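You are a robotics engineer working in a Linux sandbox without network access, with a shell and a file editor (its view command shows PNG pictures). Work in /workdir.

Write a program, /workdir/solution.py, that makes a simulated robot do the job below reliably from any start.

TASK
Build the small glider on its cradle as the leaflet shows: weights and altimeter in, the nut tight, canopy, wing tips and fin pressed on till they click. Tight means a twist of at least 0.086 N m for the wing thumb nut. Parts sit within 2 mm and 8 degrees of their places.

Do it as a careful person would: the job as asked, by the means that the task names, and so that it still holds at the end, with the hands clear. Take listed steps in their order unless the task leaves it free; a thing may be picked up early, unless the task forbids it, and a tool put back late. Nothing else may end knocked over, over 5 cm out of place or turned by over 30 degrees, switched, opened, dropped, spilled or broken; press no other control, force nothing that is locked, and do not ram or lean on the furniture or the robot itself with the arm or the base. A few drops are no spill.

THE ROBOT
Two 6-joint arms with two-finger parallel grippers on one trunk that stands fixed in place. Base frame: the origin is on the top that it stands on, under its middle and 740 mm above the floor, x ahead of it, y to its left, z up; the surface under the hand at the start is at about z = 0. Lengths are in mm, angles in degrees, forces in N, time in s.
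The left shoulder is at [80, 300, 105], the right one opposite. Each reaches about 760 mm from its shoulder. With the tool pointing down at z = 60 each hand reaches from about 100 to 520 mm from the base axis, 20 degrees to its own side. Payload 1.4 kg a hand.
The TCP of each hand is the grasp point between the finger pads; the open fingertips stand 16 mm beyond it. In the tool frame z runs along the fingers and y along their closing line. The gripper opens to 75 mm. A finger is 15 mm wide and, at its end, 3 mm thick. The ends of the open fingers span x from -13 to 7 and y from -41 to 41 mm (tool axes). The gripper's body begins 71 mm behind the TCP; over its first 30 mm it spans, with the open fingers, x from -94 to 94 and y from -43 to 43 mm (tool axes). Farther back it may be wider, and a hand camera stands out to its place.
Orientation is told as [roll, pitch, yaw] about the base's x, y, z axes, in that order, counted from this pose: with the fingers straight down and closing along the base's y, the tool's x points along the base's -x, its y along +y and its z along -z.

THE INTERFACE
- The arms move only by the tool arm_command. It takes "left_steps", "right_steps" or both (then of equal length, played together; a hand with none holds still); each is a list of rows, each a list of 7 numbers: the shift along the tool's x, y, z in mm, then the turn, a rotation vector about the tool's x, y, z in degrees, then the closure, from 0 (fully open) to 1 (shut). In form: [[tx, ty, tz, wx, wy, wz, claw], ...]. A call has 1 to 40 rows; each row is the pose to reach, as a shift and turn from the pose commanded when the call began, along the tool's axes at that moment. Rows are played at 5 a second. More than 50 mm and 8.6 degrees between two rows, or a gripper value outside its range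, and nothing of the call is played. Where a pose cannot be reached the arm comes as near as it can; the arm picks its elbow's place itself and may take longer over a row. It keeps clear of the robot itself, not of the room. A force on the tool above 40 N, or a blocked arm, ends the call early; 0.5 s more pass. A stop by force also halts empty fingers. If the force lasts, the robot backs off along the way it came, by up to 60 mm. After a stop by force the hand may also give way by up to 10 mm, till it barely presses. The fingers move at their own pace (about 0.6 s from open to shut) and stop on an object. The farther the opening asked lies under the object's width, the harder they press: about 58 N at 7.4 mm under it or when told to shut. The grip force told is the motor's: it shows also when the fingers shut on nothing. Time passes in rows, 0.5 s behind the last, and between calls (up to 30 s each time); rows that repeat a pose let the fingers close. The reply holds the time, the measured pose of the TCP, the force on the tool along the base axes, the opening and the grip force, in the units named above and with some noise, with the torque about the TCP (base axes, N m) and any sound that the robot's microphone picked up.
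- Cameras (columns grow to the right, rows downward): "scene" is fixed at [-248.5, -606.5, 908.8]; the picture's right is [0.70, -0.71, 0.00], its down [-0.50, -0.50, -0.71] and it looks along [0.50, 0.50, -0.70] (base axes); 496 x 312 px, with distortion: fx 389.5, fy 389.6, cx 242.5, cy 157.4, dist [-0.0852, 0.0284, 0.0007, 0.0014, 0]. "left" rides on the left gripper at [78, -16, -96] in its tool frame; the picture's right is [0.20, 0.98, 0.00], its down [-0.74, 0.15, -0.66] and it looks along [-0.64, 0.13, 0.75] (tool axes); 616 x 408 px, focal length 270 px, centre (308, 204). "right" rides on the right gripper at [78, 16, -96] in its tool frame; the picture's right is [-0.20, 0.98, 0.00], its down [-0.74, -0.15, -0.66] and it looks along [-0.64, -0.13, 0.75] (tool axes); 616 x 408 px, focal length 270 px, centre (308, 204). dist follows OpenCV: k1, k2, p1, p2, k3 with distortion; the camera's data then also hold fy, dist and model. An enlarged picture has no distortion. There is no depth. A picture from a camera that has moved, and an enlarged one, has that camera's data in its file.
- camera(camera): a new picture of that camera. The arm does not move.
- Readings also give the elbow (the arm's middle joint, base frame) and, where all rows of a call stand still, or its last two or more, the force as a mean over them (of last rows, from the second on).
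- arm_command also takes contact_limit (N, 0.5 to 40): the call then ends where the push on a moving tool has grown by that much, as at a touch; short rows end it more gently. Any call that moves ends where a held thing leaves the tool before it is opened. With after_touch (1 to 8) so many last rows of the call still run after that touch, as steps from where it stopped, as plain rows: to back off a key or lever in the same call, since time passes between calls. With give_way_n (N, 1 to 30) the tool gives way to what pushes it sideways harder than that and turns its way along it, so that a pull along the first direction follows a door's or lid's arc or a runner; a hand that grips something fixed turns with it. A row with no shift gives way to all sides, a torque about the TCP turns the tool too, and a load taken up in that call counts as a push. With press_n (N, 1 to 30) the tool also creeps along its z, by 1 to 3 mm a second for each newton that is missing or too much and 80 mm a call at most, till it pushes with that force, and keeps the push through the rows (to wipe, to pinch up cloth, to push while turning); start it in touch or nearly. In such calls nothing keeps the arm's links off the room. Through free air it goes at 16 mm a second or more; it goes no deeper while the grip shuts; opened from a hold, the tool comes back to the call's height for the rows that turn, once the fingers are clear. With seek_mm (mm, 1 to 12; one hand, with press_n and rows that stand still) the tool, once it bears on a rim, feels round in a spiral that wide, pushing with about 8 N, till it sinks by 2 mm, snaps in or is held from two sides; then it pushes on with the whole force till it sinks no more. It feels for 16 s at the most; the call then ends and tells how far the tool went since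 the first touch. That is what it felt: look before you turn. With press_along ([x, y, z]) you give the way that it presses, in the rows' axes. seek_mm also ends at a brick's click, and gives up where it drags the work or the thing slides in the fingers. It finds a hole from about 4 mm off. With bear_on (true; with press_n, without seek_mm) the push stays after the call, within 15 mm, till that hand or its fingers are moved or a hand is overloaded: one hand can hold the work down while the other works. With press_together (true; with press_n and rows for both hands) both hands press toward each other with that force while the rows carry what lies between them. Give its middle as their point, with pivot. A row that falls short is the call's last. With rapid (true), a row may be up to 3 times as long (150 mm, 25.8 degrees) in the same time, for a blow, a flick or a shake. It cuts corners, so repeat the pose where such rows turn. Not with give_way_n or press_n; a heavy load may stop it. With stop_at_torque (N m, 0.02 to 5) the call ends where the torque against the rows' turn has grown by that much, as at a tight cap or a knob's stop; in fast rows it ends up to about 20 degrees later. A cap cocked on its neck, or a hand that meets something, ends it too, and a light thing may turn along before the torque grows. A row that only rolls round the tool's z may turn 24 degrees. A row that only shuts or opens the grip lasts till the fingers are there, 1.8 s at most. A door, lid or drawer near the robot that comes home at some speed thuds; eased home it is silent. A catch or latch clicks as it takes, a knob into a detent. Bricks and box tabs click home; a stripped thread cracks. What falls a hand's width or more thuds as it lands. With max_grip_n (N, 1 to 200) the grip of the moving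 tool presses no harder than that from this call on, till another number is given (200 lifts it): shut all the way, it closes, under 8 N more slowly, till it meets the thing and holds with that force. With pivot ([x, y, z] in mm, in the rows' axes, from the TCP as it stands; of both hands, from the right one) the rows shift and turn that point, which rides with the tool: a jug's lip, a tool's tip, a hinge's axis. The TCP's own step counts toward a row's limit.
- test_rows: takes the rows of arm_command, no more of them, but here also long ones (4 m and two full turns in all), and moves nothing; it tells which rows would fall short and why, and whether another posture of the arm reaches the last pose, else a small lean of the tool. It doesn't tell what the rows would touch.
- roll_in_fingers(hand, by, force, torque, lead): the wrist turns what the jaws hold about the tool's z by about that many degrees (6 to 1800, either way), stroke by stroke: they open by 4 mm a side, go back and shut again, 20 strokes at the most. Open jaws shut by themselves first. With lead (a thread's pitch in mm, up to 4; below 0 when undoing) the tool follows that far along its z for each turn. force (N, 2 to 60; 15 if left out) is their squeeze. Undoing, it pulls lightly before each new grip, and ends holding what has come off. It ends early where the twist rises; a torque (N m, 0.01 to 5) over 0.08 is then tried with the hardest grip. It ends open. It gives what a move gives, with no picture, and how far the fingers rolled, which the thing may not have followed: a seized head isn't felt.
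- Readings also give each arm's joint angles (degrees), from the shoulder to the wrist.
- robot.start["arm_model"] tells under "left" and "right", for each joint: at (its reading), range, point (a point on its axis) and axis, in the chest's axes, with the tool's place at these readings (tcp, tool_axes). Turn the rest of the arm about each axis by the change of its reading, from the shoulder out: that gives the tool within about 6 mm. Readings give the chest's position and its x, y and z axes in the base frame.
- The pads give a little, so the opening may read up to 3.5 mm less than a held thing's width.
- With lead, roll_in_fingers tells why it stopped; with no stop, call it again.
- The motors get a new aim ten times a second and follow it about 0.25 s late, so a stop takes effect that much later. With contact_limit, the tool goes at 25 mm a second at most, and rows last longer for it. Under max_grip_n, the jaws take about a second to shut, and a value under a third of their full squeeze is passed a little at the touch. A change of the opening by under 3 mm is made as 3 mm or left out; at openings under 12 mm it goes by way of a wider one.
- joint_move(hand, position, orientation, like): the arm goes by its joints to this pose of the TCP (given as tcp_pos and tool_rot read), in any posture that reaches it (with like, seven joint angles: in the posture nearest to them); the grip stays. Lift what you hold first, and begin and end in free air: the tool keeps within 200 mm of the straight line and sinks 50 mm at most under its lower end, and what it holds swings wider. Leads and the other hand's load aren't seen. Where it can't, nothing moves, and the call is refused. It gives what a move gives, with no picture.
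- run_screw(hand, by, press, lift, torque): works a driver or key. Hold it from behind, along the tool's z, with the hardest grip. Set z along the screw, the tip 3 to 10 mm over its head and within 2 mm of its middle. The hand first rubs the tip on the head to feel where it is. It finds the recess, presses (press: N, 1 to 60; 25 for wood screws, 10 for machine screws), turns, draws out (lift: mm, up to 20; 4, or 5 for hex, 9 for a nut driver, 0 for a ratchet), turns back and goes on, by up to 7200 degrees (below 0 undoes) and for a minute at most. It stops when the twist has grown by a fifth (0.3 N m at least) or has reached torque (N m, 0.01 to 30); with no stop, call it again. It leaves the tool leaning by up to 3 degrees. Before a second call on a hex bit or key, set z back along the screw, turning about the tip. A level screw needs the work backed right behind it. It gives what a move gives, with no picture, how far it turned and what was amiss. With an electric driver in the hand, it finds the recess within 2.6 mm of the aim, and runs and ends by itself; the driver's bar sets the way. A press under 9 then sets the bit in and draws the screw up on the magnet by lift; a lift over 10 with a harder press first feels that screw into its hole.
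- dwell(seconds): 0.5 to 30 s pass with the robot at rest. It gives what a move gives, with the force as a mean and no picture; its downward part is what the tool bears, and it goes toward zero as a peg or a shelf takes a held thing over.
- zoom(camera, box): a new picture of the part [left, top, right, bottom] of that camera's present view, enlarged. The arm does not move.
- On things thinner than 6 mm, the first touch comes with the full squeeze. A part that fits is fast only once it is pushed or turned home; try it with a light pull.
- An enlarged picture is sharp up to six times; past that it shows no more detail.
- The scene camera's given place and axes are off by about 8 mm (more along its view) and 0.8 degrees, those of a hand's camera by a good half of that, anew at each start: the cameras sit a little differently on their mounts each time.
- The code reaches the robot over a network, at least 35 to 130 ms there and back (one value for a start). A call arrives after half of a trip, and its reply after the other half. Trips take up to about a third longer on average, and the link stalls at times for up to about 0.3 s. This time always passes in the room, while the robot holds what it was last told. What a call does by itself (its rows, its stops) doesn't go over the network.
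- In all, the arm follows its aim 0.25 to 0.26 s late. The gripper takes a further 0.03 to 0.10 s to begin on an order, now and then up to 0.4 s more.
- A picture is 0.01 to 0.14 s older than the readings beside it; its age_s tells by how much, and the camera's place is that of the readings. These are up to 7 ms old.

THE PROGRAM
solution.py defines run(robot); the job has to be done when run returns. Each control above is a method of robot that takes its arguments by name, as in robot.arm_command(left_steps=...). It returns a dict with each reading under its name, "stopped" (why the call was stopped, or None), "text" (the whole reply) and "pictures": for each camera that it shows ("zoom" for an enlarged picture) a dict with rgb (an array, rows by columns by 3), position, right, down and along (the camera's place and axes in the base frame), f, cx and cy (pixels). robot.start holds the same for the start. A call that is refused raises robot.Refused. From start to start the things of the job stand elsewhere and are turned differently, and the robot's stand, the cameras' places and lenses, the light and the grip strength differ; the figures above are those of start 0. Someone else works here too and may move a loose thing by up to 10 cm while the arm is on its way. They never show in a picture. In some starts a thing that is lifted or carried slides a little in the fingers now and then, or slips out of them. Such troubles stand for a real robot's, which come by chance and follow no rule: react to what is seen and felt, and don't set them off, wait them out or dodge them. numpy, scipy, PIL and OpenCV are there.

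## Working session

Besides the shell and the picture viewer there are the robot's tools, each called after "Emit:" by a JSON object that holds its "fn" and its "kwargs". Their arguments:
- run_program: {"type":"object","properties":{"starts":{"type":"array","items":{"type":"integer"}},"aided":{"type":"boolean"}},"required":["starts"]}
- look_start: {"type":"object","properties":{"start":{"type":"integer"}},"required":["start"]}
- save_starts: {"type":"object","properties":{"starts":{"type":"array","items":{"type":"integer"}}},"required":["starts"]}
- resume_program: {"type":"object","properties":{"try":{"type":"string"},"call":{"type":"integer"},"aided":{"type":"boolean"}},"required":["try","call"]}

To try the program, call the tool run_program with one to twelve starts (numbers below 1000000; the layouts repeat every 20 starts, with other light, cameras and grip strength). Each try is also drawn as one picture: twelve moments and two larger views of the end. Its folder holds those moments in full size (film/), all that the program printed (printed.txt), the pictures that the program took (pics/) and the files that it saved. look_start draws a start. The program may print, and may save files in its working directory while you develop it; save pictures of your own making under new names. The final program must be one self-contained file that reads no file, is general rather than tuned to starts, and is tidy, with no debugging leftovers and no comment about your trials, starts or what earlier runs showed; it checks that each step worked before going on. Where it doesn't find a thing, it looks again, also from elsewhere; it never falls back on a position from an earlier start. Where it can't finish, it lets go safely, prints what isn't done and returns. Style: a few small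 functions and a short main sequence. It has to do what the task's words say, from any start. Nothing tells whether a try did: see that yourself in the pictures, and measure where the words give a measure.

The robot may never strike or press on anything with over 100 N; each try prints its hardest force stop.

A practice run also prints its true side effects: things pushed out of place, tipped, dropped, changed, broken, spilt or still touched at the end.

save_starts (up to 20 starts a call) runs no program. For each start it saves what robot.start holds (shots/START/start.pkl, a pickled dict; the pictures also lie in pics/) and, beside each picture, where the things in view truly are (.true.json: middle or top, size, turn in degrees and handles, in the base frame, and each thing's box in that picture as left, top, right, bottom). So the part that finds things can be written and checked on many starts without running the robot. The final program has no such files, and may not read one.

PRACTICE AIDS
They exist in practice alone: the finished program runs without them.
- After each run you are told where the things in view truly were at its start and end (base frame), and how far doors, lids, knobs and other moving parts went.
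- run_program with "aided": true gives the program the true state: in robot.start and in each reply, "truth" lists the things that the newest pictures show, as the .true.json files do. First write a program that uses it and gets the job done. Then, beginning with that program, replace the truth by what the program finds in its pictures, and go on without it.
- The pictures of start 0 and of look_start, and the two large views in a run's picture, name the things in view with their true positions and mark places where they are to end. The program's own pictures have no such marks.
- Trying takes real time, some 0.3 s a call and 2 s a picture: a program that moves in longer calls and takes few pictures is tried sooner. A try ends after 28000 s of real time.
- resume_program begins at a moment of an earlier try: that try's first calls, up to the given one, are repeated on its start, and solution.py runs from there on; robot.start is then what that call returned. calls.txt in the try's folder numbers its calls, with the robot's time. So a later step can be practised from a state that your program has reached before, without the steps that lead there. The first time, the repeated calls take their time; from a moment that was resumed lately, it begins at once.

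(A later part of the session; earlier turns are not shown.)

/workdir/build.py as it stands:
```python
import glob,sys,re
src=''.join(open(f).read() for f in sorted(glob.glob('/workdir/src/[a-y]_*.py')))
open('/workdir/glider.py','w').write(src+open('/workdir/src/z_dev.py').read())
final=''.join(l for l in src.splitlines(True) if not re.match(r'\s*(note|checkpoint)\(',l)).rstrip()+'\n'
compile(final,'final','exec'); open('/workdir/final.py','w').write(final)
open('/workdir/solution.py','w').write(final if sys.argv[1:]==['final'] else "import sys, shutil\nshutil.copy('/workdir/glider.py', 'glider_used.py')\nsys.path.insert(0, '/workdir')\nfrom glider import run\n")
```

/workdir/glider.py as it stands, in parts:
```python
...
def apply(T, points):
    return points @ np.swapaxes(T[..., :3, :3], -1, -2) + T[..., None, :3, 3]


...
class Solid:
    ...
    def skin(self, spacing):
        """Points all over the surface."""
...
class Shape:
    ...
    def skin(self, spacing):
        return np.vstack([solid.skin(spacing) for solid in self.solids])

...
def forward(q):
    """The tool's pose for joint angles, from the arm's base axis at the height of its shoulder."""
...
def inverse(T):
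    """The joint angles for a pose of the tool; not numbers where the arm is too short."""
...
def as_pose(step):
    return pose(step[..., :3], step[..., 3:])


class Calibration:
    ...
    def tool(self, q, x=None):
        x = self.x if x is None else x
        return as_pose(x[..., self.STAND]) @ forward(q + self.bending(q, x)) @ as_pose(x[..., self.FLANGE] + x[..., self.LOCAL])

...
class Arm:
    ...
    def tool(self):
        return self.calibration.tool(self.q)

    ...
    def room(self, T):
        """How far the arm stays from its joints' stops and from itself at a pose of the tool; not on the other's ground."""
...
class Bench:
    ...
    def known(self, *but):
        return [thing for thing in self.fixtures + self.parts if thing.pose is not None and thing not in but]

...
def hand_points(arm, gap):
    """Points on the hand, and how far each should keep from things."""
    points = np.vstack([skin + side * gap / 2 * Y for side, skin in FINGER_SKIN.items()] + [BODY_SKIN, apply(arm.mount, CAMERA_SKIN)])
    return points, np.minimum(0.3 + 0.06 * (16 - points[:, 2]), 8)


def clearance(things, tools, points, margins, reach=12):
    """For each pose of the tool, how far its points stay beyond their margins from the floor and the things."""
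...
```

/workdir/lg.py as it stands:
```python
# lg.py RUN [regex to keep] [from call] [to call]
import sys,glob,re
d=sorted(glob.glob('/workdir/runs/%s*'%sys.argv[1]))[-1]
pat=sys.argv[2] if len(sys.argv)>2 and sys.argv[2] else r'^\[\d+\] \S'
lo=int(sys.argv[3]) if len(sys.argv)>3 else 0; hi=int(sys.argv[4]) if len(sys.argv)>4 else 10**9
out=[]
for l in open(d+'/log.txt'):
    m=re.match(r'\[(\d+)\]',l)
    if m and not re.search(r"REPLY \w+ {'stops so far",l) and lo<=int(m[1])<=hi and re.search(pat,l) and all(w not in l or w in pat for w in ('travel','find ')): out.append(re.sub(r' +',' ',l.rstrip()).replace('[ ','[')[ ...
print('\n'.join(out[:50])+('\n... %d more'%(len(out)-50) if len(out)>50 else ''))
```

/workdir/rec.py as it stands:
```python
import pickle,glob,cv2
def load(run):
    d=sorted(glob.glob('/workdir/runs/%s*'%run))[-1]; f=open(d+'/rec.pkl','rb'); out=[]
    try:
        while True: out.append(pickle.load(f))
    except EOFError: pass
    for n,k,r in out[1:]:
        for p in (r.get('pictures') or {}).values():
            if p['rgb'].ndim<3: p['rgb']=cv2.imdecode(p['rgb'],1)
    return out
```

```bash
cd /workdir && grep -n -E "stroke|level|turned" runs/048_start29/log.txt | head -70 | sed -E 's/ +/ /g; s/^[0-9]+://' | cut -c1-125
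```

```text
[1704] stroke right 31 [[ 35. 23. 80. 79. 84. -105.]
[1712] level -3.7293382445072893 [-1.06 0.26 -3.73 1.06 0.76 -2.91] [ 0.63 -0.81 87.04 -0.19 0.17 0.18]
[1715] turned 0.057 23.0 [-2.1 -1.8 4. ] [-0.01, 0.0, 0.02] [-0.17 1.82 0.65 -0.73 -0.6 0.53] [ 0.6 0.2 -1. 0.1 0.1 0.1]
[1716] turned 0.069 23.0 [ 1.3 -0.2 6.1] [0.0, 0.06, 0.06] [-0.33 2.03 0.4 -0.79 -0.41 0.45] [ 0.9 -0.7 -0.5 -0. -0.2 0. ]
[1717] turned 0.006 23.0 [-2.9 -1.4 5.8] [0.01, -0.01, -0.03] [-0.35 1.78 0.72 -1.25 -0.21 0.24] [ 0.8 -0.5 -0.7 -0.1 0. -0.2
[1718] turned 0.095 23.0 [-1.5 -0.5 5.1] [0.03, 0.04, 0.07] [-0.37 1.7 0.8 -1.4 0.05 0.69] [ 1.1 -0.5 -0.8 -0.2 0. 0.3]
[1719] turned 0.052 23.0 [-1.9 -1.7 2.7] [0.05, 0.01, 0.01] [-0.39 1.38 0.92 -1.04 0.11 0.54] [ 0.9 -1.2 -0.7 -0.3 -0.1 0.1]
[1720] turned 0.074 23.0 [ 1.3 -0.5 5.1] [0.02, -0.03, 0.05] [-0.23 0.42 1.83 -0.87 0.59 0.56] [ 1.2 -1.5 -0.4 -0.2 0. 0. ]
[1721] turned 0.035 23.0 [-0.8 0.3 3.4] [0.08, -0.02, -0.03] [-0.3 0.58 1.57 -0.43 0.8 0.57] [ 0.9 -1.3 -0.6 -0.1 -0.1 0.1]
[1722] turned 0.101 23.0 [ 1.7 -0.6 5.4] [0.02, 0.01, 0.09] [-0.32 0.82 1.27 0.02 0.83 0.64] [ 0.7 -1.6 -0.6 -0.2 -0.3 0.2]
[1723] turned 0.083 23.0 [3.5 1.2 7.1] [-0.01, 0.01, 0.08] [-0.24 0.76 1.44 0.11 0.56 0.49] [ 0.9 -1.9 -0.4 -0.4 -0.4 0.1]
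[1724] turned 0.092 23.0 [1.4 0.6 4.8] [0.0, -0.02, 0.02] [0.11 0.68 1.5 0.16 0.16 0.93] [-0.8 -0.7 -0.5 -0. 0.1 0.6]
[1731] level -3.571789046722131 [-0.64 0.64 -3.57 1.11 1.36 -4.32] [ 0.56 -0.84 86.92 -0.07 0.15 0.22]
[1734] turned 0.082 22.3 [-2. -1.5 3.8] [-0.03, -0.01, 0.06] [-0.05 1.78 0.61 -0.7 -0.58 0.6 ] [ 0.6 -0. -1.2 0.1 0.2 0.2]
[1735] turned 0.086 22.3 [-1.8 -1.8 3.3] [0.02, 0.0, 0.06] [-0.38 1.74 0.56 -1.01 -0.66 0.65] [ 0.8 -0.9 -1.2 -0.4 -0. 0.4]
[1736] turned 0.09 22.3 [-3.8 -2. 3.8] [0.04, -0.01, 0.07] [-0.2 1.65 0.7 -1.3 -0.1 0.63] [ 1. -1.1 -1.3 -0.2 0.2 0.2]
[1737] turned 0.066 22.3 [-3.6 -1.4 3.4] [0.06, -0.03, 0.03] [-0.3 1.68 0.65 -1.39 -0.02 0.59] [ 0.7 -1.2 -1.2 -0.3 0.1 0.2]
[1738] turned 0.072 22.3 [2.2 1.5 5.9] [-0.04, 0.01, 0.0] [-0.22 1.35 0.8 -1. 0.52 0.83] [ 0.5 -1.3 -1. -0. 0.1 0.4]
[1739] turned 0.064 22.3 [1.1 0. 5. ] [0.08, -0.07, 0.02] [-0.4 0.69 1.28 -0.65 0.28 0.62] [-0. -1.8 -0.8 -0.5 -0.1 0.3]
[1740] turned 0.085 22.3 [1.4 1. 5.5] [0.05, -0.03, 0.06] [-0.45 0.58 1.48 -0.46 0.51 0.63] [ 0.1 -1.3 -0.8 -0.5 -0.2 0.4]
[1741] turned 0.054 22.3 [2.9 1.3 5.3] [0.03, -0.01, 0.04] [-0.37 0.53 1.59 -0.34 0.89 0.39] [ 0.1 -1.1 -0.7 -0.3 -0. 0.1]
[1742] turned 0.071 22.3 [-0.2 0.5 5.4] [0.05, -0.12, 0.07] [-0.32 0.3 1.94 -0.41 0.81 0.41] [-0. -0.9 -0.7 -0.5 0.2 0.2]
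[1743] turned 0.053 22.3 [ 2.4 -0.1 4.3] [-0.08, -0.05, 0.02] [-0.05 0.45 1.66 0.25 0.19 0.49] [-0.6 0.9 -1. -0.1 0.1 0.4]
[1750] level -3.7284115294492324 [-0.43 0.57 -3.73 1.44 1.6 -5.27] [ 0.7 -0.72 86.87 -0.1 0.15 0.21]
[1753] turned 0.069 23.0 [-2.4 -2.7 3.2] [0.0, 0.05, 0.02] [-0.13 1.74 0.38 -0.62 -0.45 0.67] [-0.2 0.6 -1.3 0.2 0.2 0.3]
[1754] turned 0.104 23.0 [-2.2 -1.9 3.8] [0.06, -0.07, 0.03] [-0.26 1.75 0.3 -0.8 -0.1 1.02] [ 0.5 -0.1 -1.3 0.1 0.1 0.7]
[1755] turned 0.11 23.0 [-3.7 -1.7 2.7] [0.03, -0.03, 0.09] [-0.32 1.75 0.25 -0.83 -0.09 0.74] [ 0.9 -0.1 -1.4 0. -0.1 0.4]
[1756] turned 0.065 23.0 [-2.6 -1.3 3.5] [-0.01, 0.04, 0.04] [-0.32 1.78 0.28 -0.93 -0.04 0.52] [ 1.1 -0.5 -1. -0.1 -0.2 0.2]
[1757] turned 0.075 23.0 [1.5 1.6 4. ] [-0.06, 0.02, 0.01] [-0.2 1.22 0.79 -0.89 0.48 0.81] [ 1.2 -1. -0.8 0. -0.1 0.4]
[1758] turned 0.069 23.0 [0.6 0.2 1.5] [0.04, 0.02, 0.06] [-0.23 0.31 1.48 -0.63 0.51 0.45] [ 1.2 -1.3 -1.1 -0.2 -0.1 0. ]
[1759] turned 0.074 23.0 [2.4 2.5 5.7] [-0.01, -0.02, 0.02] [-0.32 0.38 1.46 -0.38 0.5 0.73] [ 1. -1.8 -0.9 -0.5 -0.3 0.4]
[1760] turned 0.059 23.0 [ 1. -0.3 4.4] [0.02, -0.04, 0.03] [-0.31 0.28 1.6 -0.41 0.67 0.5 ] [ 0.5 -1.9 -1. -0.6 -0.1 0.2]
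[1761] turned 0.07 23.0 [0.9 0.5 4.8] [0.07, -0.01, 0.04] [-0.33 0.38 1.53 -0.16 0.61 0.58] [-0.3 -1.5 -0.9 -0.6 -0.1 0.4]
[1762] turned 0.058 23.0 [ 2.4 -0.3 4.7] [-0.02, -0.04, 0.07] [0.07 0.37 1.55 0.06 0.28 0.27] [-1.1 0. -0.8 -0.1 0.2 0. ]
[1769] level -3.5713996576235445 [-0.75 0.78 -3.57 1.46 1.49 -5.84] [ 0.8 -0.89 86.79 0.02 0.15 0.18]
[1771] turned 0.063 22.7 [-1.5 0. 5.5] [-0.01, 0.03, 0.03] [ 0.04 1.7 0.68 -0.84 -0.7 0.55] [ 0.9 -0.7 -1.2 -0. 0.2 0. ]
[1772] turned 0.083 22.7 [-4.3 -2.1 4.3] [0.02, -0.03, 0.07] [-0.32 1.82 0.37 -0.91 -0.6 0.55] [ 0.7 -1.1 -1.4 -0.4 -0. 0.2]
[1773] turned 0.081 22.7 [-2.3 -1.9 3.7] [0.06, -0.02, 0.04] [-0.17 1.92 0.23 -1.11 -0.06 0.7 ] [ 0.3 -1.5 -1.5 -0.1 0.2 0.2]
[1774] turned 0.056 22.7 [-3.2 -1.7 4.5] [0.01, 0.01, 0.02] [-0.31 1.93 0.23 -1.23 -0.23 0.53] [ 0.2 -1.9 -1.3 -0.5 0. 0.2]
[1775] turned 0.066 22.7 [0.8 0.6 4.9] [0.01, 0.04, 0.05] [-0.33 1.35 0.82 -1.23 0.1 0.47] [ 0.2 -1.5 -0.8 -0.4 0. 0.1]
[1776] turned 0.047 22.7 [3.7 2.2 5.6] [-0.02, 0.04, 0.0] [-0.43 0.72 1.21 -0.67 0.15 0.53] [-0.1 -1.7 -0.8 -0.6 -0.2 0.3]
[1777] turned 0.096 22.7 [2.3 1.3 5.5] [0.0, -0.05, 0.05] [-0.31 0.3 1.8 -0.88 0.69 0.81] [ 0.1 -1.7 -0.9 -0.5 0.2 0.5]
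[1778] turned 0.078 22.7 [1.2 1. 5.3] [0.06, 0.0, 0.02] [-0.32 0.26 1.92 -0.75 0.82 0.77] [ 0.1 -1.7 -0.8 -0.5 0.2 0.4]
[1779] turned 0.073 22.7 [2.5 1.1 6.6] [0.0, -0.05, 0.02] [-0.27 0.37 1.82 -0.4 0.85 0.72] [-0.3 -1.2 -0.8 -0.4 0.2 0.4]
[1780] turned 0.069 22.7 [3.1 1.1 6.4] [-0.05, -0.01, 0.04] [0.07 0.57 1.53 0.15 0.37 0.56] [-1.2 0.4 -0.7 0.1 0.2 0.3]
[1787] level -3.5361175290526177 [-0.68 0.72 -3.54 1.68 1.53 -5.98] [ 0.6 -0.95 86.7 0.06 0.12 0.23]
[1790] turned 0.044 23.0 [-2.5 -2.2 3. ] [0.06, 0.07, 0.01] [-0.07 1.57 0.84 -0.92 -0.62 0.44] [ 0.2 0.5 -1.1 -0. 0.3 0.1]
[1791] turned 0.094 23.0 [-2.4 -1.7 3.9] [0.05, 0.03, 0.09] [-0.25 1.46 0.94 -1.38 -0.49 0.56] [ 0.7 -0.7 -1. -0.5 0.3 0.2]
[1792] turned 0.069 23.0 [-3.2 -1.5 2.4] [0.04, -0.05, 0.05] [-0.27 1.65 0.64 -1.28 -0.36 0.5 ] [ 0.7 -0.8 -1.1 -0.4 0.1 0.1]
[1793] turned 0.07 23.0 [-2.5 -2. 1.5] [0.05, 0.01, 0.04] [-0.36 1.71 0.54 -1.33 -0.31 0.58] [ 0.5 -1. -1.1 -0.6 -0. 0.2]
[1794] turned 0.091 23.0 [-1.4 -0.3 4.3] [0.05, -0.01, 0.06] [-0.2 1.4 0.66 -1.06 0.25 0.69] [ 0.4 -1.5 -1.1 -0.3 0.1 0.2]
[1795] turned 0.082 23.0 [1.3 0.6 5. ] [0.06, 0.0, 0.04] [-0.25 0.2 1.86 -1.12 0.35 0.71] [ 0.6 -1.7 -1. -0.6 0.1 0.3]
[1796] turned 0.089 23.0 [ 0.8 -0.2 3.9] [0.04, 0.0, 0.05] [-0.2 0.47 1.56 -0.7 0.77 0.73] [-0.1 -1.8 -0.7 -0.4 0.1 0.3]
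[1797] turned 0.098 23.0 [0.7 1.2 5.5] [0.02, -0.03, 0.04] [-0.3 0.23 1.9 -0.71 0.7 0.89] [ 0. -1.8 -0.9 -0.7 0.2 0.5]
[1798] turned 0.092 23.0 [ 1.8 -0.2 5.4] [0.04, -0.07, 0.05] [-0.12 0.1 2.13 -0.73 0.86 0.77] [-0.1 -1.8 -0.8 -0.6 0.4 0.3]
[1799] turned 0.088 23.0 [2.2 0.9 5.6] [-0.04, -0.04, 0.03] [0.14 0.52 1.51 0.21 0.29 0.84] [-1.1 0.1 -0.9 -0.1 0.2 0.5]
[1806] level -3.6126145459761574 [-0.62 0.76 -3.61 1.8 1.69 -5.79] [ 0.69 -0.89 86.63 0.08 0.13 0.25]
[1809] turned 0.062 22.3 [-0.2 -0.2 4.4] [0.02, 0.03, 0.06] [-0.12 1.77 0.36 -0.37 -0.41 0.37] [-0.4 1.1 -0.9 0.2 0.1 0.1]
[1810] turned 0.066 22.3 [0.9 0.2 5. ] [0.0, 0.0, 0.06] [-0.29 1.51 0.67 -0.86 -0.26 0.41] [ 0.6 0.5 -0.8 -0.1 0.1 0.1]
[1811] turned 0.074 22.3 [-3.1 -1.7 2.3] [0.03, 0.01, 0.05] [-0.32 1.56 0.52 -0.96 -0.32 0.56] [ 0.8 -0.1 -1. -0.3 -0.1 0.2]
[1812] turned 0.097 22.3 [-0.8 -0.1 2.9] [0.0, 0.0, 0.08] [-0.41 1.27 0.93 -1.38 -0.31 0.65] [ 1.1 -0.3 -1. -0.7 -0. 0.4]
[1813] turned 0.081 22.3 [ 0.4 -0.5 4.5] [0.02, -0.01, 0.05] [-0.27 1.11 0.85 -0.96 0.06 0.65] [ 1.1 -1.1 -1. -0.5 -0.1 0.3]
[1814] turned 0.1 22.3 [1.9 1. 3.6] [0.06, 0.0, 0.03] [-0.22 0.19 1.7 -0.7 0.46 0.97] [ 1.1 -1.4 -0.6 -0.4 -0.1 0.5]
[1815] turned 0.083 22.3 [2.3 0.7 4.3] [0.01, -0.03, 0.05] [-0.2 0.3 1.6 -0.49 0.61 0.66] [ 0.8 -1.8 -0.5 -0.5 -0.1 0.2]
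[1816] turned 0.11 22.3 [2.5 1.2 5.1] [0.08, -0.03, 0.07] [-0.26 0.24 1.68 -0.49 0.71 0.86] [-0.1 -2.1 -0.6 -0.7 0.1 0.5]
[1817] turned 0.107 22.3 [1.3 1. 5.9] [0.05, -0.05, 0.04] [-0.12 0.15 1.79 -0.33 0.7 0.99] [-0.2 -2.2 -0.8 -0.6 0.2 0.6]
[1818] turned 0.116 22.3 [1.1 0.1 5.4] [-0.03, -0.08, 0.1] [ 0.16 0.12 1.89 -0.3 0.33 0.76] [-1.8 -0.3 -0.5 -0.3 0.6 0.4]
[1825] level -3.724328774880277 [-0.62 0.82 -3.72 2.03 1.76 -5.96] [ 0.8 -0.82 86.6 0.09 0.14 0.22]
[1827] turned 0.056 22.7 [-4.5 -2.7 2.4] [0.09, -0.08, 0.05] [-0.2 1.5 0.79 -0.81 -0.45 0.35] [-0.6 1.5 -1.8 -0. 0.5 0.1]
[1828] turned 0.098 22.7 [-0.4 -0.3 3.8] [0.02, 0.02, 0.05] [-0.27 1.63 0.54 -0.85 -0.37 0.84] [ 0.8 -0.1 -1.7 -0.3 0.1 0.5]
```

```bash
cd /workdir && python lg.py 048_start29 'plan|insert|seated|SETB|REPLY|find |grip \[.*\] (True|False)|look.*(washe|nut)' 1350 1712 | grep -v "grip \[[-0-9. ]*\]$" | cut -c1-150; grep -E "level|SETB" runs/048_start29/log.txt | awk 'NR>18{printf "%s %.1f | ", $1, $3}' | cut -c1-1500
```

```text
[1357] plan washer 11.8 7.7 1.4 2.7 0.7 0
[1379] grip [-0.81 -0.08 1.52 -0.02 -0.37 -0.05] True 1.7
[1399] insert [-0.11 -0.71 0.09 0.59 -0.25 0.01]
[1405] seated [-0.23 -0.3 -0.18 -0.07 -0.23 -0.07] False
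[1405] plan nut 1.2 1.0 0.2 0.0 0.0 0
[1426] grip [-0.15 0.2 1.13 0.05 0.24 -0.26] True 1.1
[1444] insert [1. 0.38 5.74 0.29 0.1 -0.2 ]
[1450] look #387 r trust 0.83 [0.1 -0.5 -0.3 -0.1 0.1 -0. ] nut:0.40/226
[1454] look #388 r trust 0.83 [0.7 -0.1 0.1 0.1 0.1 -0.1] nut:0.41/205
[1457] look #389 r trust 0.83 [-0. 0.1 0.1 -0. 0. -0. ] washe:0.68/47 nut:0.43/201
[1458] find nut [[0.74, 0.73, 0.81], [0.71, 0.64, 0.38], [-0.11, -0.07, 1.0]] flipped 0.00 [-20.5 5.4 80.4 -1.2 4.5 5.1] #390
[1461] look #391 r trust 0.83 [-1.2 0.7 -0.1 0. -0.1 0.2] nut:0.52/33
[1462] find nut [[1.21, 0.82, 0.9], [0.83, 0.54, 0.98], [0.73, 0.59, 0.3]] flipped 0.00 [-22.9 2.5 83.7 -22.8 22.7 -10.3] #392
[1462] plan nut 3.8 0.8 2.6 0.5 0.0 0
[1480] look #395 r trust 0.87 [-0.4 1. 0.4 0. -0.1 0.2] canop:0.70/33 nut:0.67/131
[1480] grip [-0.55 -2.74 -1. -0.06 -0.04 0.31] True -1.1
[1510] insert [3.07 1.54 5.24 0.37 -0.49 -0.1 ]
[1516] look #401 r trust 0.76 [-0.1 -0.5 -0.9 -0.4 0.2 -0.1] washe:0.64/61 nut:0.30/255
[1520] look #402 r trust 0.87 [0.1 0.3 -0. 0. -0. -0.1] washe:0.57/34 nut:0.28/212
[1523] look #403 r trust 0.86 [-0. 0.1 -0. 0. -0. 0. ] washe:0.60/37 nut:0.25/211
[1524] find nut [[0.9, 0.93, 0.89], [0.88, 0.91, 0.85], [0.26, 0.19, 0.0]] flipped 0.00 [-35.2 7.6 84.4 -30.7 -14.3 8.5] #404
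[1528] find nut [[1.39, 0.95, 1.0], [1.19, 0.81, 0.81], [0.69, 0.49, 0.89]] flipped 0.00 [-35.7 6.1 86. -32.3 -26.4 -15.2] #406
[1528] plan nut 2.1 0.9 1.0 0.2 0.0 0
[1532] look #407 r trust 0.89 [0.2 -0.2 -0. 0.2 -0.1 -0. ] washe:0.57/38
[1536] look #408 r trust 0.90 [0.1 -0. -0.1 -0.1 0.1 0.1] washe:0.45/29
[1544] grip [-1.95 -0.84 -0.19 0.01 0.24 0.01] True 0.7
[1562] insert [1.83 -0.08 3.68 0.19 -0.01 -0.19]
[1568] look #413 r trust 0.93 [0.7 0.1 -0. -0. -0. 0. ] nut:0.23/235
[1573] look #414 r trust 0.83 [-0.4 -0.1 0.1 0. 0. -0.1] nut:0.44/200
[1576] look #415 r trust 0.84 [-0.2 0. -0.1 0. -0. -0. ] nut:0.43/204
[1577] find nut [[0.84, 0.83, 0.88], [0.83, 0.82, 0.51], [0.68, 0.61, 0.39]] flipped 0.00 [-22.2 3.7 83.9 -9.9 22.2 -6.8] #416
[1580] look #417 r trust 0.86 [-0.7 1.2 -0.3 0. -0.1 0.3] nut:0.53/36
[1581] find nut [[1.28, 0.88, 0.79], [0.93, 0.62, 0.89], [0.75, 0.56, 0.3]] flipped 0.00 [-22.4 3.5 82.4 -10.7 26.3 -8.1] #418
[1581] plan nut 3.3 0.3 2.6 0.5 0.0 0
[1598] grip [-1.62 0.2 -2.22 -0.02 -0.39 -0.07] True -2.7
... 21 more
[1787] -3.5 | [1806] -3.6 | [1825] -3.7 | [1843] -3.4 | [1861] -3.5 | [1879] -3.4 | [1897] -3.5 | [1915] -3.4 | [1933] -3.5 | [1951] -3.4 | [1970] -3.6 | [1988] -3.4 | [2007] -3.4 | [2022] 0.0 | [2041] -3.3 | [2060] -3.2 | [2078] -3.2 | [2098] -3.1 | [2116] -3.2 | [2135] -3.2 | [2154] -3.1 | [2174] -3.3 | [2193] -3.0 | [2212] -3.4 | [2230] -2.9 | [2248] -3.2 | [2266] -2.9 | [2284] -3.1 | [2302] -3.1 | [2320] -3.2 | [2338] -3.2 | [2353] 0.0 | [2372] -3.0 | [2391] -3.0 | [2409] -3.0 | [2428] -3.0 | [2446] -2.8 | [2465] -3.0 | [2484] -2.8 | [2503] -3.1 | [2521] -2.7 | [2540] -2.9 | [2559] -2.9 | [2577] -2.7 | [2595] -3.0 | [2613] -2.7 | [2633] -2.8 | [2652] -2.7 | [2671] -2.8 | [2687] 0.0 | [2706] -2.9 | [2726] -2.7 | [2744] -2.8 | [2763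] -2.8 | [2782] -2.8 | [2801] -2.9 | [2820] -2.8 | [2839] -2.9 | [2858] -2.6 | [2876] -2.7 | [2894] -2.5 | [2913] -2.5 | [2931] -2.4 | [2950] -2.5 | [2968] -2.5 | [2987] -2.5 | [3005] -2.4 | [3020] 0.0 | [3039] -2.5 | [3059] -2.6 | [3078] -2.7 | [3096] -2.5 | [3114] -2.6 | [3133] -2.6 | [3151] -2.5 | [3169] -2.5 | [3187] -2.7 | [3205] -2.8 | [3223] -2.5 | [3242] -2.8 | [3260] -2.4 | [3278] -2.8 | [3296] -2.4 | [3315] -2.4 | [3334] -2.6 | [3350] 0.0 | [3369] -2.5 | [3389] -2.5 | [3409] -2.4 | [3428] -2.4 | [3446] -2.5 | [3464] -2.5 | [3483] -2.6 | [3502] -2.4 | [3521] -2.6 | [3539] -2.4 | [3557] -2.5 | [3576] -2.7 | [3594] -2.3 | [3612] -2.4 | [3630] -2.4 | [3648] -2.5 | [3666] -2.5 | [3682] 0.0 | [3701] -2.5 | [3720] -2.3 | [3738] -2.6 | [3756] -
```

```bash
cd /workdir && cat g.py; python lg.py 048_start29 'find nut' 660 680; python lg.py 048_start29 ' look' 1704 1713; python lg.py 048_start27 'DROP|SETB|plan|REPLY|FAIL|find (tail|fin|altim)' 240 2000 | cut -c1-165 | awk 'NR<=50'
```

```text
# g.py RUN n1 n2 ... : stack dbg pictures into pics/a.png
import sys,glob,cv2,numpy as np
d=sorted(glob.glob('/workdir/runs/%s*'%sys.argv[1]))[-1]
ims=[cv2.imread('%s/dbg/%03d.jpg'%(d,int(n))) for n in sys.argv[2:]]
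tiles=[im[:,k:k+616] for im in ims for k in range(0,im.shape[1],616)]
while len(tiles)%2: tiles.append(tiles[0]*0)
tiles=[cv2.resize(t,(616,408)) for t in tiles]
cv2.imwrite('/workdir/pics/a.png',np.vstack([np.hstack(tiles[k:k+2]) for k in range(0,len(tiles),2)]))
[669] find nut [[1.01, 0.94, 1.0]] flipped 0.00 [31.4 -23.1 8.9 -0. 0. -0.4] #117
[673] find nut [[1.45, 0.93, 1.0]] flipped 0.00 [31.5 -22.9 8.9 -0. 0. 0.4] #119
[1704] look #441 r trust 0.95 [0.4 0.3 -0.2 -0. 0. 0. ]
[1708] look #442 r trust 0.89 [-0.5 -0.1 0.5 -0.1 0.1 -0.3]
[1712] look #443 r trust 0.95 [-0.9 1.1 -0.2 -0.1 -0. 0.4] washe:0.52/21
[253] DROP rear weight [-252. 53. 48.]
[255] SETBACK rear weight slipped out
[270] plan rear weight 9.9 4.4 4.1 1.4 0.3 0
[310] plan altimeter 1.2 0.1 0.4 0.8 0.4 0
[328] DROP altimeter [-61. 196. 114.]
[329] REPLY arm_command {'heard': 'thud'} ['heard: thud']
[330] SETBACK altimeter slipped out
[340] find altimeter [[0.96, 0.96, 1.0], [0.87, 0.8, 1.0], [0.82, 0.79, 1.0]] flipped 0.82 [-42. 199.2 14.8 37.3 104.5 104.5] #67
[344] find altimeter [[1.39, 0.93, 1.0], [1.34, 0.85, 1.0], [1.0, 0.65, 1.0]] flipped 1.34 [-41.8 199.4 14.7 37.3 104.5 104.6] #69
[344] SETBACK altimeter there is no way to grasp it
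[354] SETBACK altimeter there is no way to grasp it
[364] SETBACK altimeter there is no way to grasp it
[374] SETBACK altimeter there is no way to grasp it
[384] SETBACK altimeter there is no way to grasp it
[394] SETBACK altimeter there is no way to grasp it
[404] SETBACK altimeter there is no way to grasp it
[404] FAILED giving up on the altimeter
[405] plan canopy 0.2 0.2 0.0 0.0 0.0 0
[423] DROP canopy [-96. 170. 84.]
[425] SETBACK canopy slipped out
[439] plan canopy 2.3 1.1 1.0 0.2 0.0 0
[451] SETBACK canopy the hand meets something
[461] plan canopy 5.0 3.8 1.0 0.2 0.0 0
[626] REPLY arm_command {'heard': 'snap'} ['heard: snap']
[632] plan wing 0.9 0.0 0.2 0.7 0.7 0
[650] DROP wing [78. -266. 57.]
[652] SETBACK wing slipped out
[678] plan wing 0.9 0.0 0.2 0.7 0.7 0
[727] plan washer 2.8 2.0 0.0 0.8 0.8 0
[744] DROP washer [-133. -96. 67.]
[746] SETBACK washer slipped out
[760] plan washer 1.5 0.3 0.4 0.8 0.7 0
[816] plan nut 0.7 0.6 0.0 0.0 0.0 0
[822] SETBACK nut it is not where it was
[837] plan nut 0.6 0.6 0.0 0.0 0.0 0
[854] DROP nut [-149. -88. 55.]
[856] SETBACK nut slipped out
[870] plan nut 0.6 0.6 0.0 0.0 0.0 0
[1034] plan green wing tip 0.4 0.0 0.0 0.4 0.4 0
[1052] DROP green wing tip [-46. 286. 70.]
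[1054] SETBACK green wing tip slipped out
[1071] plan green wing tip 0.9 0.5 0.0 0.4 0.4 0
[1118] REPLY arm_command {'heard': 'snap'} ['heard: snap']
[1124] plan red wing tip 0.4 0.0 0.0 0.4 0.4 0
[1142] DROP red wing tip [-46. -295. 63.]
[1144] SETBACK red wing tip slipped out
[1158] plan red wing tip 0.5 0.1 0.0 0.4 0.4 0
[1203] REPLY arm_command {'heard': 'snap'} ['heard: snap']
[1209] plan tailplane 4.0 0.5 2.6 1.0 0.9 0
[1229] DROP tailplane [138. 74. 124.]
```

```bash
cd /workdir && python g.py 048_start29 119 443 && cp pics/a.png pics/b.png; python lg.py 048_start27 'DROP|SETB|plan|REPLY|FAIL|find (tail|fin)|seat|travel|grip \[.*(True|False)' 1228 2000 | cut -c1-175 | awk 'NR<=50'
```

```text
[1228] seat [(np.float64(1.1), 0), (np.float64(1.1), 3), (np.float64(1.2), 6), (np.float64(1.3), 9)]
[1228] travel right 9 0.2
[1229] DROP tailplane [138. 74. 124.]
[1231] SETBACK tailplane slipped out
[1234] travel right 1 0.0
[1236] travel left 1 0.0
[1240] travel left 1 0.0
[1244] find tailplane [[1.05, 0.98, 0.93], [0.62, 0.61, 0.88], [0.09, 0.02, 0.53]] flipped 0.62 [114. 80.1 8.9 -0. 0.2 29.9] #216
[1244] travel left 1 0.0
[1248] find tailplane [[1.54, 0.99, 1.0], [0.72, 0.45, 0.85], [0.11, 0.04, 0.55]] flipped 0.72 [114.1 80.7 9. -0. -0. 29.8] #218
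[1248] plan tailplane 14.9 9.6 2.0 3.4 1.0 0
[1248] travel left 1 0.0
[1269] grip [3.66 -0.15 -1.36 -0.73 0.58 -1.44] True 0.9
[1270] seat [(np.float64(inf), 0), (np.float64(inf), 3), (np.float64(inf), 6), (np.float64(0.5), 9)]
[1270] travel left 36 5.4
[1271] travel right 1 0.0
[1283] SETBACK tailplane the arm cannot reach there
[1287] travel right 1 0.0
[1290] seat [(np.float64(inf), 0), (np.float64(inf), 3), (np.float64(inf), 6), (np.float64(inf), 9)]
[1290] SETBACK tailplane it cannot be placed as it is held
[1294] travel left 4 0.0
[1298] SETBACK tailplane the hand meets something
[1302] travel left 1 0.0
[1319] plan tailplane 8.5 5.5 1.4 1.6 1.0 0
[1319] travel left 3 0.5
[1321] travel right 4 0.0
[1331] SETBACK tailplane it is not where it was
[1335] travel right 36 19.6
[1338] travel left 1 0.0
[1342] plan tailplane 11.4 6.2 2.6 2.6 1.0 0
[1342] travel left 1 0.0
[1357] grip [0.86 0.08 1.04 0.57 0.07 0.18] True 1.3
[1358] seat [(np.float64(inf), 0), (np.float64(inf), 3), (np.float64(0.5), 6), (np.float64(0.6), 9)]
[1358] travel left 20 0.0
[1360] travel right 1 0.0
[1404] travel left 15 0.0
[1406] travel right 1 0.0
[1414] find tailplane [[0.24, 0.19, 1.0], [0.22, 0.2, 1.0], [0.16, 0.12, 1.0]] flipped 0.22 [257.4 -188.1 9. 0. 0. 59.4] #242
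[1415] find tailplane [[0.54, 0.53, 0.68], [0.41, 0.34, 0.54], [0.36, 0.31, 0.44]] flipped 0.41 [154.3 -3.2 9. -0. -0.1 166. ] #243
[1415] travel right 1 0.0
[1418] travel right 1 0.0
[1421] travel right 1 0.0
[1424] travel right 1 0.0
[1427] travel right 1 0.0
[1430] travel right 1 0.0
[1433] travel right 1 0.0
[1436] travel right 1 0.0
[1439] travel right 1 0.0
[1442] travel right 1 0.0
[1446] find tailplane [[0.46, 0.42, 0.72], [0.36, 0.31, 0.81], [0.35, 0.32, 0.8]] flipped 0.35 [69.5 -94.5 9. 0.1 0.1 -103. ] #254
```

View /workdir/pics/b.png

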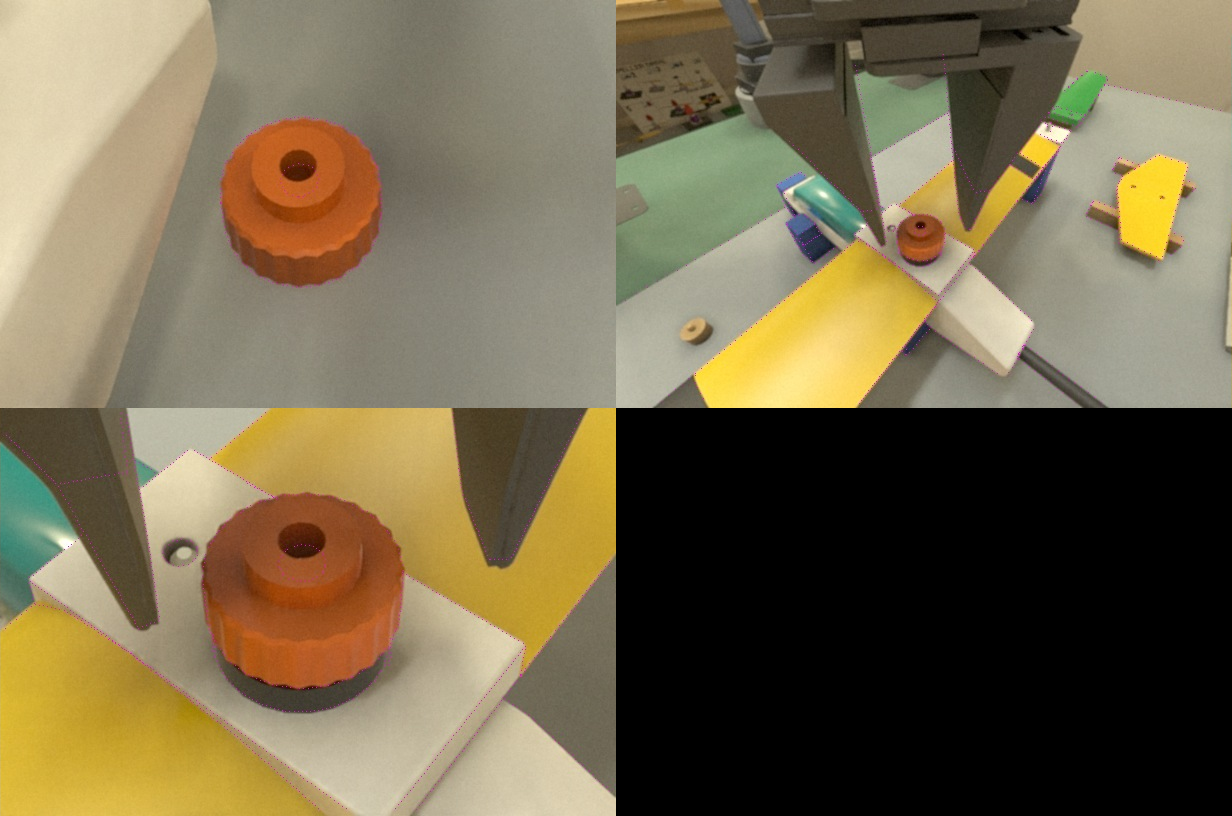

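```bash
cd /workdir && python lg.py 048_start27 '.' 1270 1410 | grep -v -E "hover|CHECK" | cut -c1-170 | head -48;  python lg.py 048_start27 'look|sink|dip|insert|seated|travel' 1335 1412 | cut -c1-170 | head -48
```

```text
[1270] seat [(np.float64(inf), 0), (np.float64(inf), 3), (np.float64(inf), 6), (np.float64(0.5), 9)]
[1274] look #222 r trust 0.42 [0. -0.7 -0.1 -0.1 0.1 -0.1] board:0.67/164 fusel:0.32/42 canop:0.33/71 wing:0.36/298 nut:0.34/36 green:0.37/50 red w:0.
[1277] dip above 9.2 [-1.3 0. -9.2 -1. 1.8 -0.2] [-0.1 -0.1 1.1] [0.27 0.22 0.23 0.02 -0.36 0.44]
[1278] dip above 8.7 [-1.1 -0.3 -8.7 -0.7 1.5 -0.1] [-2.3 -2.4 4. ] [0.13 1.52 0.53 -0.31 -0.52 0.32]
[1279] dip above 8.2 [-1.4 -0.2 -8.2 -0.5 1.1 -0. ] [-2.8 -2.1 8.4] [0.18 2.41 0.97 -0.78 -0.54 0.27]
[1280] press 12 [0.1 -0.1 12.3] [-48.89 -75.47 89.11]
[1283] slide? 0.42 0.58 380 [0.1 -3. 0.4 -2.2 -0.4 0.9]
[1283] look #223 l trust 0.67 [-4. 4.5 -3.4 0.1 0. 0.3] fusel:0.17/247 wing:0.25/57 red w:0.46/58 tailp:0.58/380 grip [-2. -1. 2.1 -1.7 -4.5 -0.8]
[1283] SETBACK tailplane the arm cannot reach there
[1290] seat [(np.float64(inf), 0), (np.float64(inf), 3), (np.float64(inf), 6), (np.float64(inf), 9)]
[1290] SETBACK tailplane it cannot be placed as it is held
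[1297] slide? 0.21 0.39 151 [-0.8 -8.7 -1.7 -8.3 0.4 0.8]
[1297] look #224 l trust 0.78 [3.9 -1.9 1.1 -0.3 -0.1 0.2] fusel:0.02/28 canop:0.06/19 wing:0.22/74 green:0.10/110 red w:0.12/30 tailp:0.39/151 fin:0.
[1298] SETBACK tailplane the hand meets something
[1305] slide? 0.31 0.42 142 [-0.2 -5.5 -2.3 -6.8 0.3 0.2]
[1305] slide? 0.31 0.5 137 [0.1 -4.6 -1.7 -7.2 0.3 0.3]
[1305] look #225 l trust 0.76 [-1.5 -1.5 -0.3 0.2 0.2 -0.3] fusel:0.17/16 canop:0.09/28 wing:0.47/36 green:0.07/56 red w:0.25/21 tailp:0.50/137 fin:0.
[1307] dip above 8.4 [-3. 1.3 -8.4 1.1 2.8 0.1] [-0.3 -0.3 -1. ] [0.23 -0.1 -0.07 -0. 0.06 0.18]
[1308] dip above 3.3 [-1.8 0.5 -3.3 0.6 1.5 0.4] [0. 0.1 1.7] [0.1 0.64 -0.11 0.12 -0.1 -0.22]
[1309] dip above 1.2 [-2.1 0.1 -1.2 0.3 0.8 0.2] [-1. 0.1 0.2] [-0.07 0.54 -0.03 0.26 -0.11 -0.23]
[1310] dip above 1.2 [-2.2 0.1 -1.2 0.2 0.6 0.3] [-1.7 0.3 2.4] [-0.07 0.81 0.2 0.05 -0.12 -0.31]
[1311] dip above 1.4 [-2.8 0.9 -1.4 0.1 0.2 0.3] [-2.3 0.3 5. ] [-0.05 0.75 0.66 -0.14 -0.26 -0.33]
[1312] dip above 1.4 [-2.8 0.8 -1.4 0.1 0.2 0.2] [-1.2 1.4 4.2] [-0.06 1.42 0.63 -0.11 -0.24 -0.24]
[1319] look #226 l trust 0.93 [-0.3 0.5 -0. 0.1 -0.1 0.1] fusel:0.11/24 canop:0.03/27 wing:0.25/50 green:0.00/32 red w:0.24/28 fin:0.19/18
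[1319] plan tailplane 8.5 5.5 1.4 1.6 1.0 0
[1326] look #227 r trust 0.60 [0.8 0.1 0.7 0. 0.1 -0.1] board:0.46/70 altim:0.65/27 wing:0.13/44 green:0.12/79 tailp:0.64/393
[1331] look #228 r trust 0.38 [-0.3 -0. -0.1 0. -0. 0. ] board:0.18/76 altim:0.05/32 wing:0.04/28 green:0.05/54 tailp:0.42/409
[1331] SETBACK tailplane it is not where it was
[1342] look #229 l trust 0.81 [0.2 0.7 0.9 -0.2 0.2 0.2] board:0.65/186 fusel:0.26/26 canop:0.12/25 wing:0.14/61 green:0.16/96 red w:0.15/17
[1342] plan tailplane 11.4 6.2 2.6 2.6 1.0 0
[1346] look #230 l trust 0.83 [-0.9 -0.3 -1. -0.1 -0.4 -0.2] fusel:0.18/37 canop:0.24/25 wing:0.24/59 green:0.00/45 red w:0.16/26
[1350] look #231 l trust 0.77 [0.5 0.3 0.3 -0.1 -0. 0.1] board:0.66/306 fusel:0.31/49 canop:0.14/36 wing:0.33/45 green:0.00/21 red w:0.07/17
... 44 more
[1335] travel right 36 19.6
[1338] travel left 1 0.0
[1342] look #229 l trust 0.81 [0.2 0.7 0.9 -0.2 0.2 0.2] board:0.65/186 fusel:0.26/26 canop:0.12/25 wing:0.14/61 green:0.16/96 red w:0.15/17
[1342] travel left 1 0.0
[1346] look #230 l trust 0.83 [-0.9 -0.3 -1. -0.1 -0.4 -0.2] fusel:0.18/37 canop:0.24/25 wing:0.24/59 green:0.00/45 red w:0.16/26
[1350] look #231 l trust 0.77 [0.5 0.3 0.3 -0.1 -0. 0.1] board:0.66/306 fusel:0.31/49 canop:0.14/36 wing:0.33/45 green:0.00/21 red w:0.07/17
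[1351] dip above 6.1 [-2.1 0.1 -6.1 0.3 1.9 -0.1] [-0.6 0.7 0.8] [-0.04 0.39 0.29 -0.56 0.13 0.02]
[1352] dip above 3.7 [-1.8 -0.4 -3.7 0.2 1. -0.1] [-0.8 1.5 4.6] [-0.21 0.76 0.43 -0.59 0.05 -0.18]
[1353] dip above 3.1 [-1.5 0.1 -3.1 0.3 0.4 -0.3] [-0.8 3.7 7.8] [-0.28 1.16 0.53 -0.58 -0.2 0.04]
[1357] look #232 l trust 0.67 [0.2 0.6 -0. -0. -0. 0.2] board:0.50/334 fusel:0.19/83 altim:0.65/36 canop:0.18/33 wing:0.31/18
[1358] travel left 20 0.0
[1360] travel right 1 0.0
[1363] look #233 r trust 0.50 [-0.4 0.4 -0.5 -0. -0. 0.1] board:0.63/175 fusel:0.09/39 canop:0.06/70 wing:0.08/312 nut:0.09/35 green:0.08/60 red w:0.1
[1364] dip above 6.0 [0.6 -0.4 -6. -0.4 0.8 -0.1] [1.1 0.5 0.8] [-0.22 -0.6 0.29 -0.39 -0.21 -0.08]
[1365] dip above -0.1 [0.1 -0. 0.1 0.1 -0. 0.1] [-1.7 -1.1 -0.2] [-0.1 0.33 0.07 -0.1 -0.16 -0.08]
[1369] look #234 l trust 0.58 [-2. 1.5 -2. 0.2 0.3 -0.4] fusel:0.21/505 wing:0.10/45 red w:0.13/55 tailp:0.92/354 grip [0.1 -0.1 -0.1 0.2 4.6 -0.1]
[1378] look #235 l trust 0.64 [0.8 -2.6 1.2 -0. 0.2 -0.2] fusel:0.31/362 wing:0.12/49 red w:0.19/58 tailp:0.80/359 grip [0.2 0.2 -0. -0.1 0.2 -0.2]
[1384] look #236 l trust 0.64 [-0.6 -0.3 -0.1 0. 0. -0.1] fusel:0.33/325 wing:0.14/51 red w:0.14/58 tailp:0.78/363 grip [-0.1 -0.1 0. 0. -0.1 0. ]
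[1388] look #237 l trust 0.65 [-0.2 0.1 0.2 -0. -0. -0. ] fusel:0.31/357 wing:0.22/49 red w:0.16/50 tailp:0.79/360 grip [0.2 0.1 0. -0. 0.1 -0. ]
[1388] dip above 10.4 [-0. 0.4 -10.4 0.1 0.6 -0. ] [0.6 -0.8 -0.8] [0.08 -0.22 -0.14 -0.07 0.35 0.04]
[1389] dip above 5.4 [0.2 0.1 -5.4 -0.2 0.2 0.1] [1. -0.4 0.9] [0.07 0.74 -0.07 -0.18 0.29 -0.09]
[1390] dip above 2.8 [-0.1 0.3 -2.8 -0.3 0. 0. ] [-0.3 0.3 1.1] [0.1 0.94 -0.15 0.01 0.38 -0.04]
[1391] dip above 1.6 [-0.3 -0.4 -1.6 -0.3 -0.1 -0. ] [-0.9 0.1 0.1] [0.01 1.13 -0.33 0.11 0.32 -0.04]
[1392] dip above -0.1 [-0.4 0.3 0.1 -0.5 -0.1 0. ] [-1.2 0.1 0.8] [0.09 1.02 -0.06 0.03 0.38 -0.08]
[1392] sink above 3.9 push 0.0 [-0.4 0.3 -3.9 -0.5 -0.1 0. ] [-1.2 0.1 0.8] [0.09 1.02 -0.06 0.03 0.38 -0.08]
[1393] sink above -2.7 push 0.0 [-0.3 0.5 2.7 -0.3 -0.5 0. ] [2. -1.2 -0.5] [0.08 -0.54 0.59 -0.55 0.29 0.07]
[1396] look #238 l trust 0.62 [-0.2 0.2 0. 0. 0.1 0.1] fusel:0.40/281 wing:0.33/48 red w:0.22/55 tailp:0.99/357 grip [0. 0. -0. -0.3 -0.1 0.3]
[1396] insert [0.08 -0.2 0.83 0.19 0.07 0.09]
[1404] look #239 l trust 0.62 [0.2 0.2 0.6 -0.1 -0.1 0.1] fusel:0.45/256 wing:0.10/49 red w:0.15/59 tailp:0.11/308
[1404] travel left 15 0.0
[1406] travel right 1 0.0
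[1410] look #240 r trust 0.69 [-0.3 2.1 0.3 0.1 -0.1 0.2] fusel:0.35/188 tailp:0.11/475
```

```bash
cd /workdir && python build.py; grep -h "travel" runs/04[3-7]*/log.txt | awk '$NF>=1{print $3,$4,$5}' | sort | uniq -c | sort -k4 -n | tail -20; grep -h travel runs/04[3-7]*/log.txt | wc -l; grep -h travel runs/048*/log.txt | awk '$NF>=1' | tr '\n' ';'; grep CHECK runs/048_start27/log.txt | sed -n '/p9/p' | head -3; cat > t.py <<'EOF'
from glider import *
import rec
b=pickle.load(open('runs/048_start27/cp_p9_2.pkl','rb'))[0]; arm=b.arms[0]
R=rec.load('048_start27'); name,kw,r=R[1270]; print(name,list(kw))
for n in (1270,1271,1272): print(n,R[n][0],list(R[n][1]),len(R[n][1].get('left_steps',[])),R[n][2]['left_tcp_pos'],R[n][2]['left_force'],R[n][2]['left_joint angles'])
points, margins = hand_points(arm, arm.gap); load = apply(arm.grip, arm.held.shape.skin(9))
aim=arm.aim
for n in (1271,1272,1273):
    kw=R[n][1]
    if 'left_steps' not in kw: break
    rows=np.array(kw['left_steps']); Ts=forward(aim)@as_pose(rows[:,:6]); qs=inverse(Ts); tools=arm.calibration.tool(qs)
    for q,T in zip(qs,tools):
        print(q.round(0),T[:3,3].round(0),'hand %.0f load %.0f'%(clearance(b.known(arm.held),T[None],points,margins*0,30)[0],clearance(b.known(arm.held),T[None],load,np.zeros(len(load)),30)[0]), 'room %.0f'%arm.room(T))
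    aim=qs[-1]
EOF
python t.py
```

```text
      1 right 2 1.0
      1 left 13 1.1
      1 right 17 1.4
      1 left 36 2.2
      1 right 36 2.5
      1 right 36 2.7
      1 right 36 3.1
      1 right 36 3.2
      1 left 36 4.8
      1 right 36 6.1
      1 left 36 6.4
      1 left 36 8.4
      1 right 36 10.9
      1 right 36 12.2
      1 right 36 28.4
      1 right 36 35.8
      1 right 36 37.7
      1 right 36 64.5
837
[454] travel left 36 2.6;[1270] travel left 36 5.4;[1335] travel right 36 19.6;[1515] travel right 36 114.5;[1805] travel right 36 112.1;[313] travel left 36 9.1;[347] travel left 36 8.9;[568] travel left 36 12.9;[601] travel left 36 4.6;[692] travel right 36 6.7;[1324] travel right 36 1.5;[1351] travel right 36 1.3;[1380] travel left 36 4.7;[4670] travel right 36 18.4;[1228] CHECKPOINT p9_0
[1270] CHECKPOINT p9_2
[1319] CHECKPOINT p9_6
arm_command ['left_steps']
1270 arm_command ['left_steps'] 9 [472.4, 23.4, 57.7] [-0.4, 0.7, -1.0] [30.0, 28.8, 0.0, 89.0, 27.4, 71.9, -25.6]
1271 arm_command ['left_steps'] 17 [511.7, -48.8, 117.9] [-2.5, 1.7, -0.8] [34.2, 55.3, 0.0, 28.8, 66.6, 66.1, -53.9]
1272 arm_command ['right_steps'] 0 [511.6, -49.1, 118.3] [-2.6, 1.1, -0.6] [34.2, 55.3, 0.0, 28.8, 66.6, 66.0, -53.9]
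[-30.  27.  86.  30. 108.  25.] [113.  82.  69.] hand 11 load 2 room 58
[-30.  27.  83.  34. 108.  25.] [114.  81.  89.] hand 15 load 10 room 54
[-30.  27.  78.  39. 108.  26.] [115.  79. 112.] hand 22 load 24 room 48
[-31.  30.  70.  43. 109.  30.] [124.  67. 124.] hand 22 load 25 room 45
[-31.  33.  63.  47. 110.  34.] [132.  56. 137.] hand 25 load 24 room 41
[-32.  36.  56.  51. 111.  38.] [138.  45. 148.] hand 28 load 25 room 34
[-32.  39.  49.  54. 112.  42.] [143.  34. 159.] hand 29 load 23 room 27
[-33.  41.  42.  58. 113.  46.] [146.  25. 170.] hand 30 load 21 room 20
[-34.  44.  35.  62. 114.  50.] [148.  16. 179.] hand 30 load 19 room 13
[-34.  47.  28.  65. 115.  54.] [148.   7. 188.] hand 30 load 24 room 6
[-34.  50.  27.  66. 115.  54.] [151.   5. 168.] hand 30 load 26 room 5
[-34.  53.  27.  66. 115.  54.] [153.   4. 143.] hand 30 load 27 room 5
[-34.  55.  27.  66. 115.  54.] [154.   3. 124.] hand 30 load 27 room 5
[-34.  56.  27.  66. 115.  54.] [155.   3. 114.] hand 22 load 22 room 5
[-34.  56.  27.  66. 115.  54.] [155.   3. 114.] hand 22 load 22 room 5
[-34.  56.  27.  66. 115.  54.] [155.   3. 114.] hand 22 load 22 room 5
[-34.  56.  27.  66. 115.  54.] [155.   3. 114.] hand 22 load 22 room 5
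```

```bash
cd /workdir && python lg.py 048_start27 ' look|dip|hover|REPLY' 1226 1270 | cut -c1-190; python g.py 048_start27 221 222
```

```text
[1227] look #213 r trust 0.94 [-0. 0.4 1.1 0. -0. 0. ]
[1240] look #214 l trust 0.95 [0.4 1.3 -0.4 -0.1 -0. 0. ] tailp:0.02/478
[1243] look #215 l trust 0.87 [0.1 -1. -0.3 0. -0. 0. ]
[1247] look #217 l trust 0.88 [-0.9 -0.6 1.5 0.1 -0.1 -0.4]
[1252] look #219 l trust 0.94 [1.6 2.5 -0.1 0.1 -0.1 0.4]
[1252] hover 0 [-0.43 -7.4 -0.07 -2.82 -3.53 -0.42] above 27.6 lead [0. 0. 0. 0. 0. 0.]
[1253] hover 1 [-0.64 -0.58 -0.03 -0.31 -0.41 -0.13] above 5.7 lead [-0.03 0.15 0.33 -0.37 0.03 0. ]
[1254] hover 2 [1.01 -0.31 -0.03 0.11 0.04 0.09] above 0.2 lead [-0.03 0.15 0.15 -0.27 -0.01 -0.02]
[1257] look #220 l trust 0.93 [-0.4 -1.4 -0.3 -0.3 0. -0.5]
[1257] hover 0 [2.67 0.58 -0.04 -0.05 -0.85 0.33] above 7.0 lead [-0.03 0. 0.15 -0.27 -0.01 -0.02]
[1258] hover 1 [-0.6 -0.96 -0.03 0.05 0.05 -0.08] above 4.0 lead [-0.09 0.24 0.12 -0.23 -0.04 -0.04]
[1259] hover 2 [0.55 -0.62 -0.02 -0.1 -0. -0.17] above 0.6 lead [-0.08 0.24 0.04 -0.22 0.03 0.01]
[1259] dip above 14.6 [-1.2 0.6 -14.6 0.8 1.6 -0.1] [-2.7 0.8 -0.6] [-0.07 0.54 -0.09 -0.2 0.14 0.08]
[1260] dip above 7.2 [-0.4 0.8 -7.2 0.5 1. -0. ] [-1.1 0.3 0.6] [0. 0.99 -0.27 0.14 0.11 0.04]
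[1261] dip above 4.6 [-0.4 1.9 -4.6 0.6 0.6 0.3] [-3. 1.1 1. ] [-0.01 1.13 0.04 0.05 -0.3 -0.07]
[1262] dip above 4.1 [-0.1 2.7 -4.1 0.6 0.6 0.3] [-1. 0.3 1.8] [0.11 1.52 0.01 0.17 -0.24 0.03]
[1263] dip above 1.9 [0. 3.2 -1.9 0.4 0.2 0.3] [-2.6 2.6 3.3] [0.14 1.56 0.33 -0.07 -0.3 0.01]
[1264] dip above 1.8 [-0.1 3.1 -1.8 0.4 0.2 0.3] [-2.2 0.9 4.3] [0.12 1.79 0.33 -0.06 -0.31 -0.01]
[1269] look #221 l trust 0.93 [1. -1.6 0.6 -0. -0.1 0. ]
```

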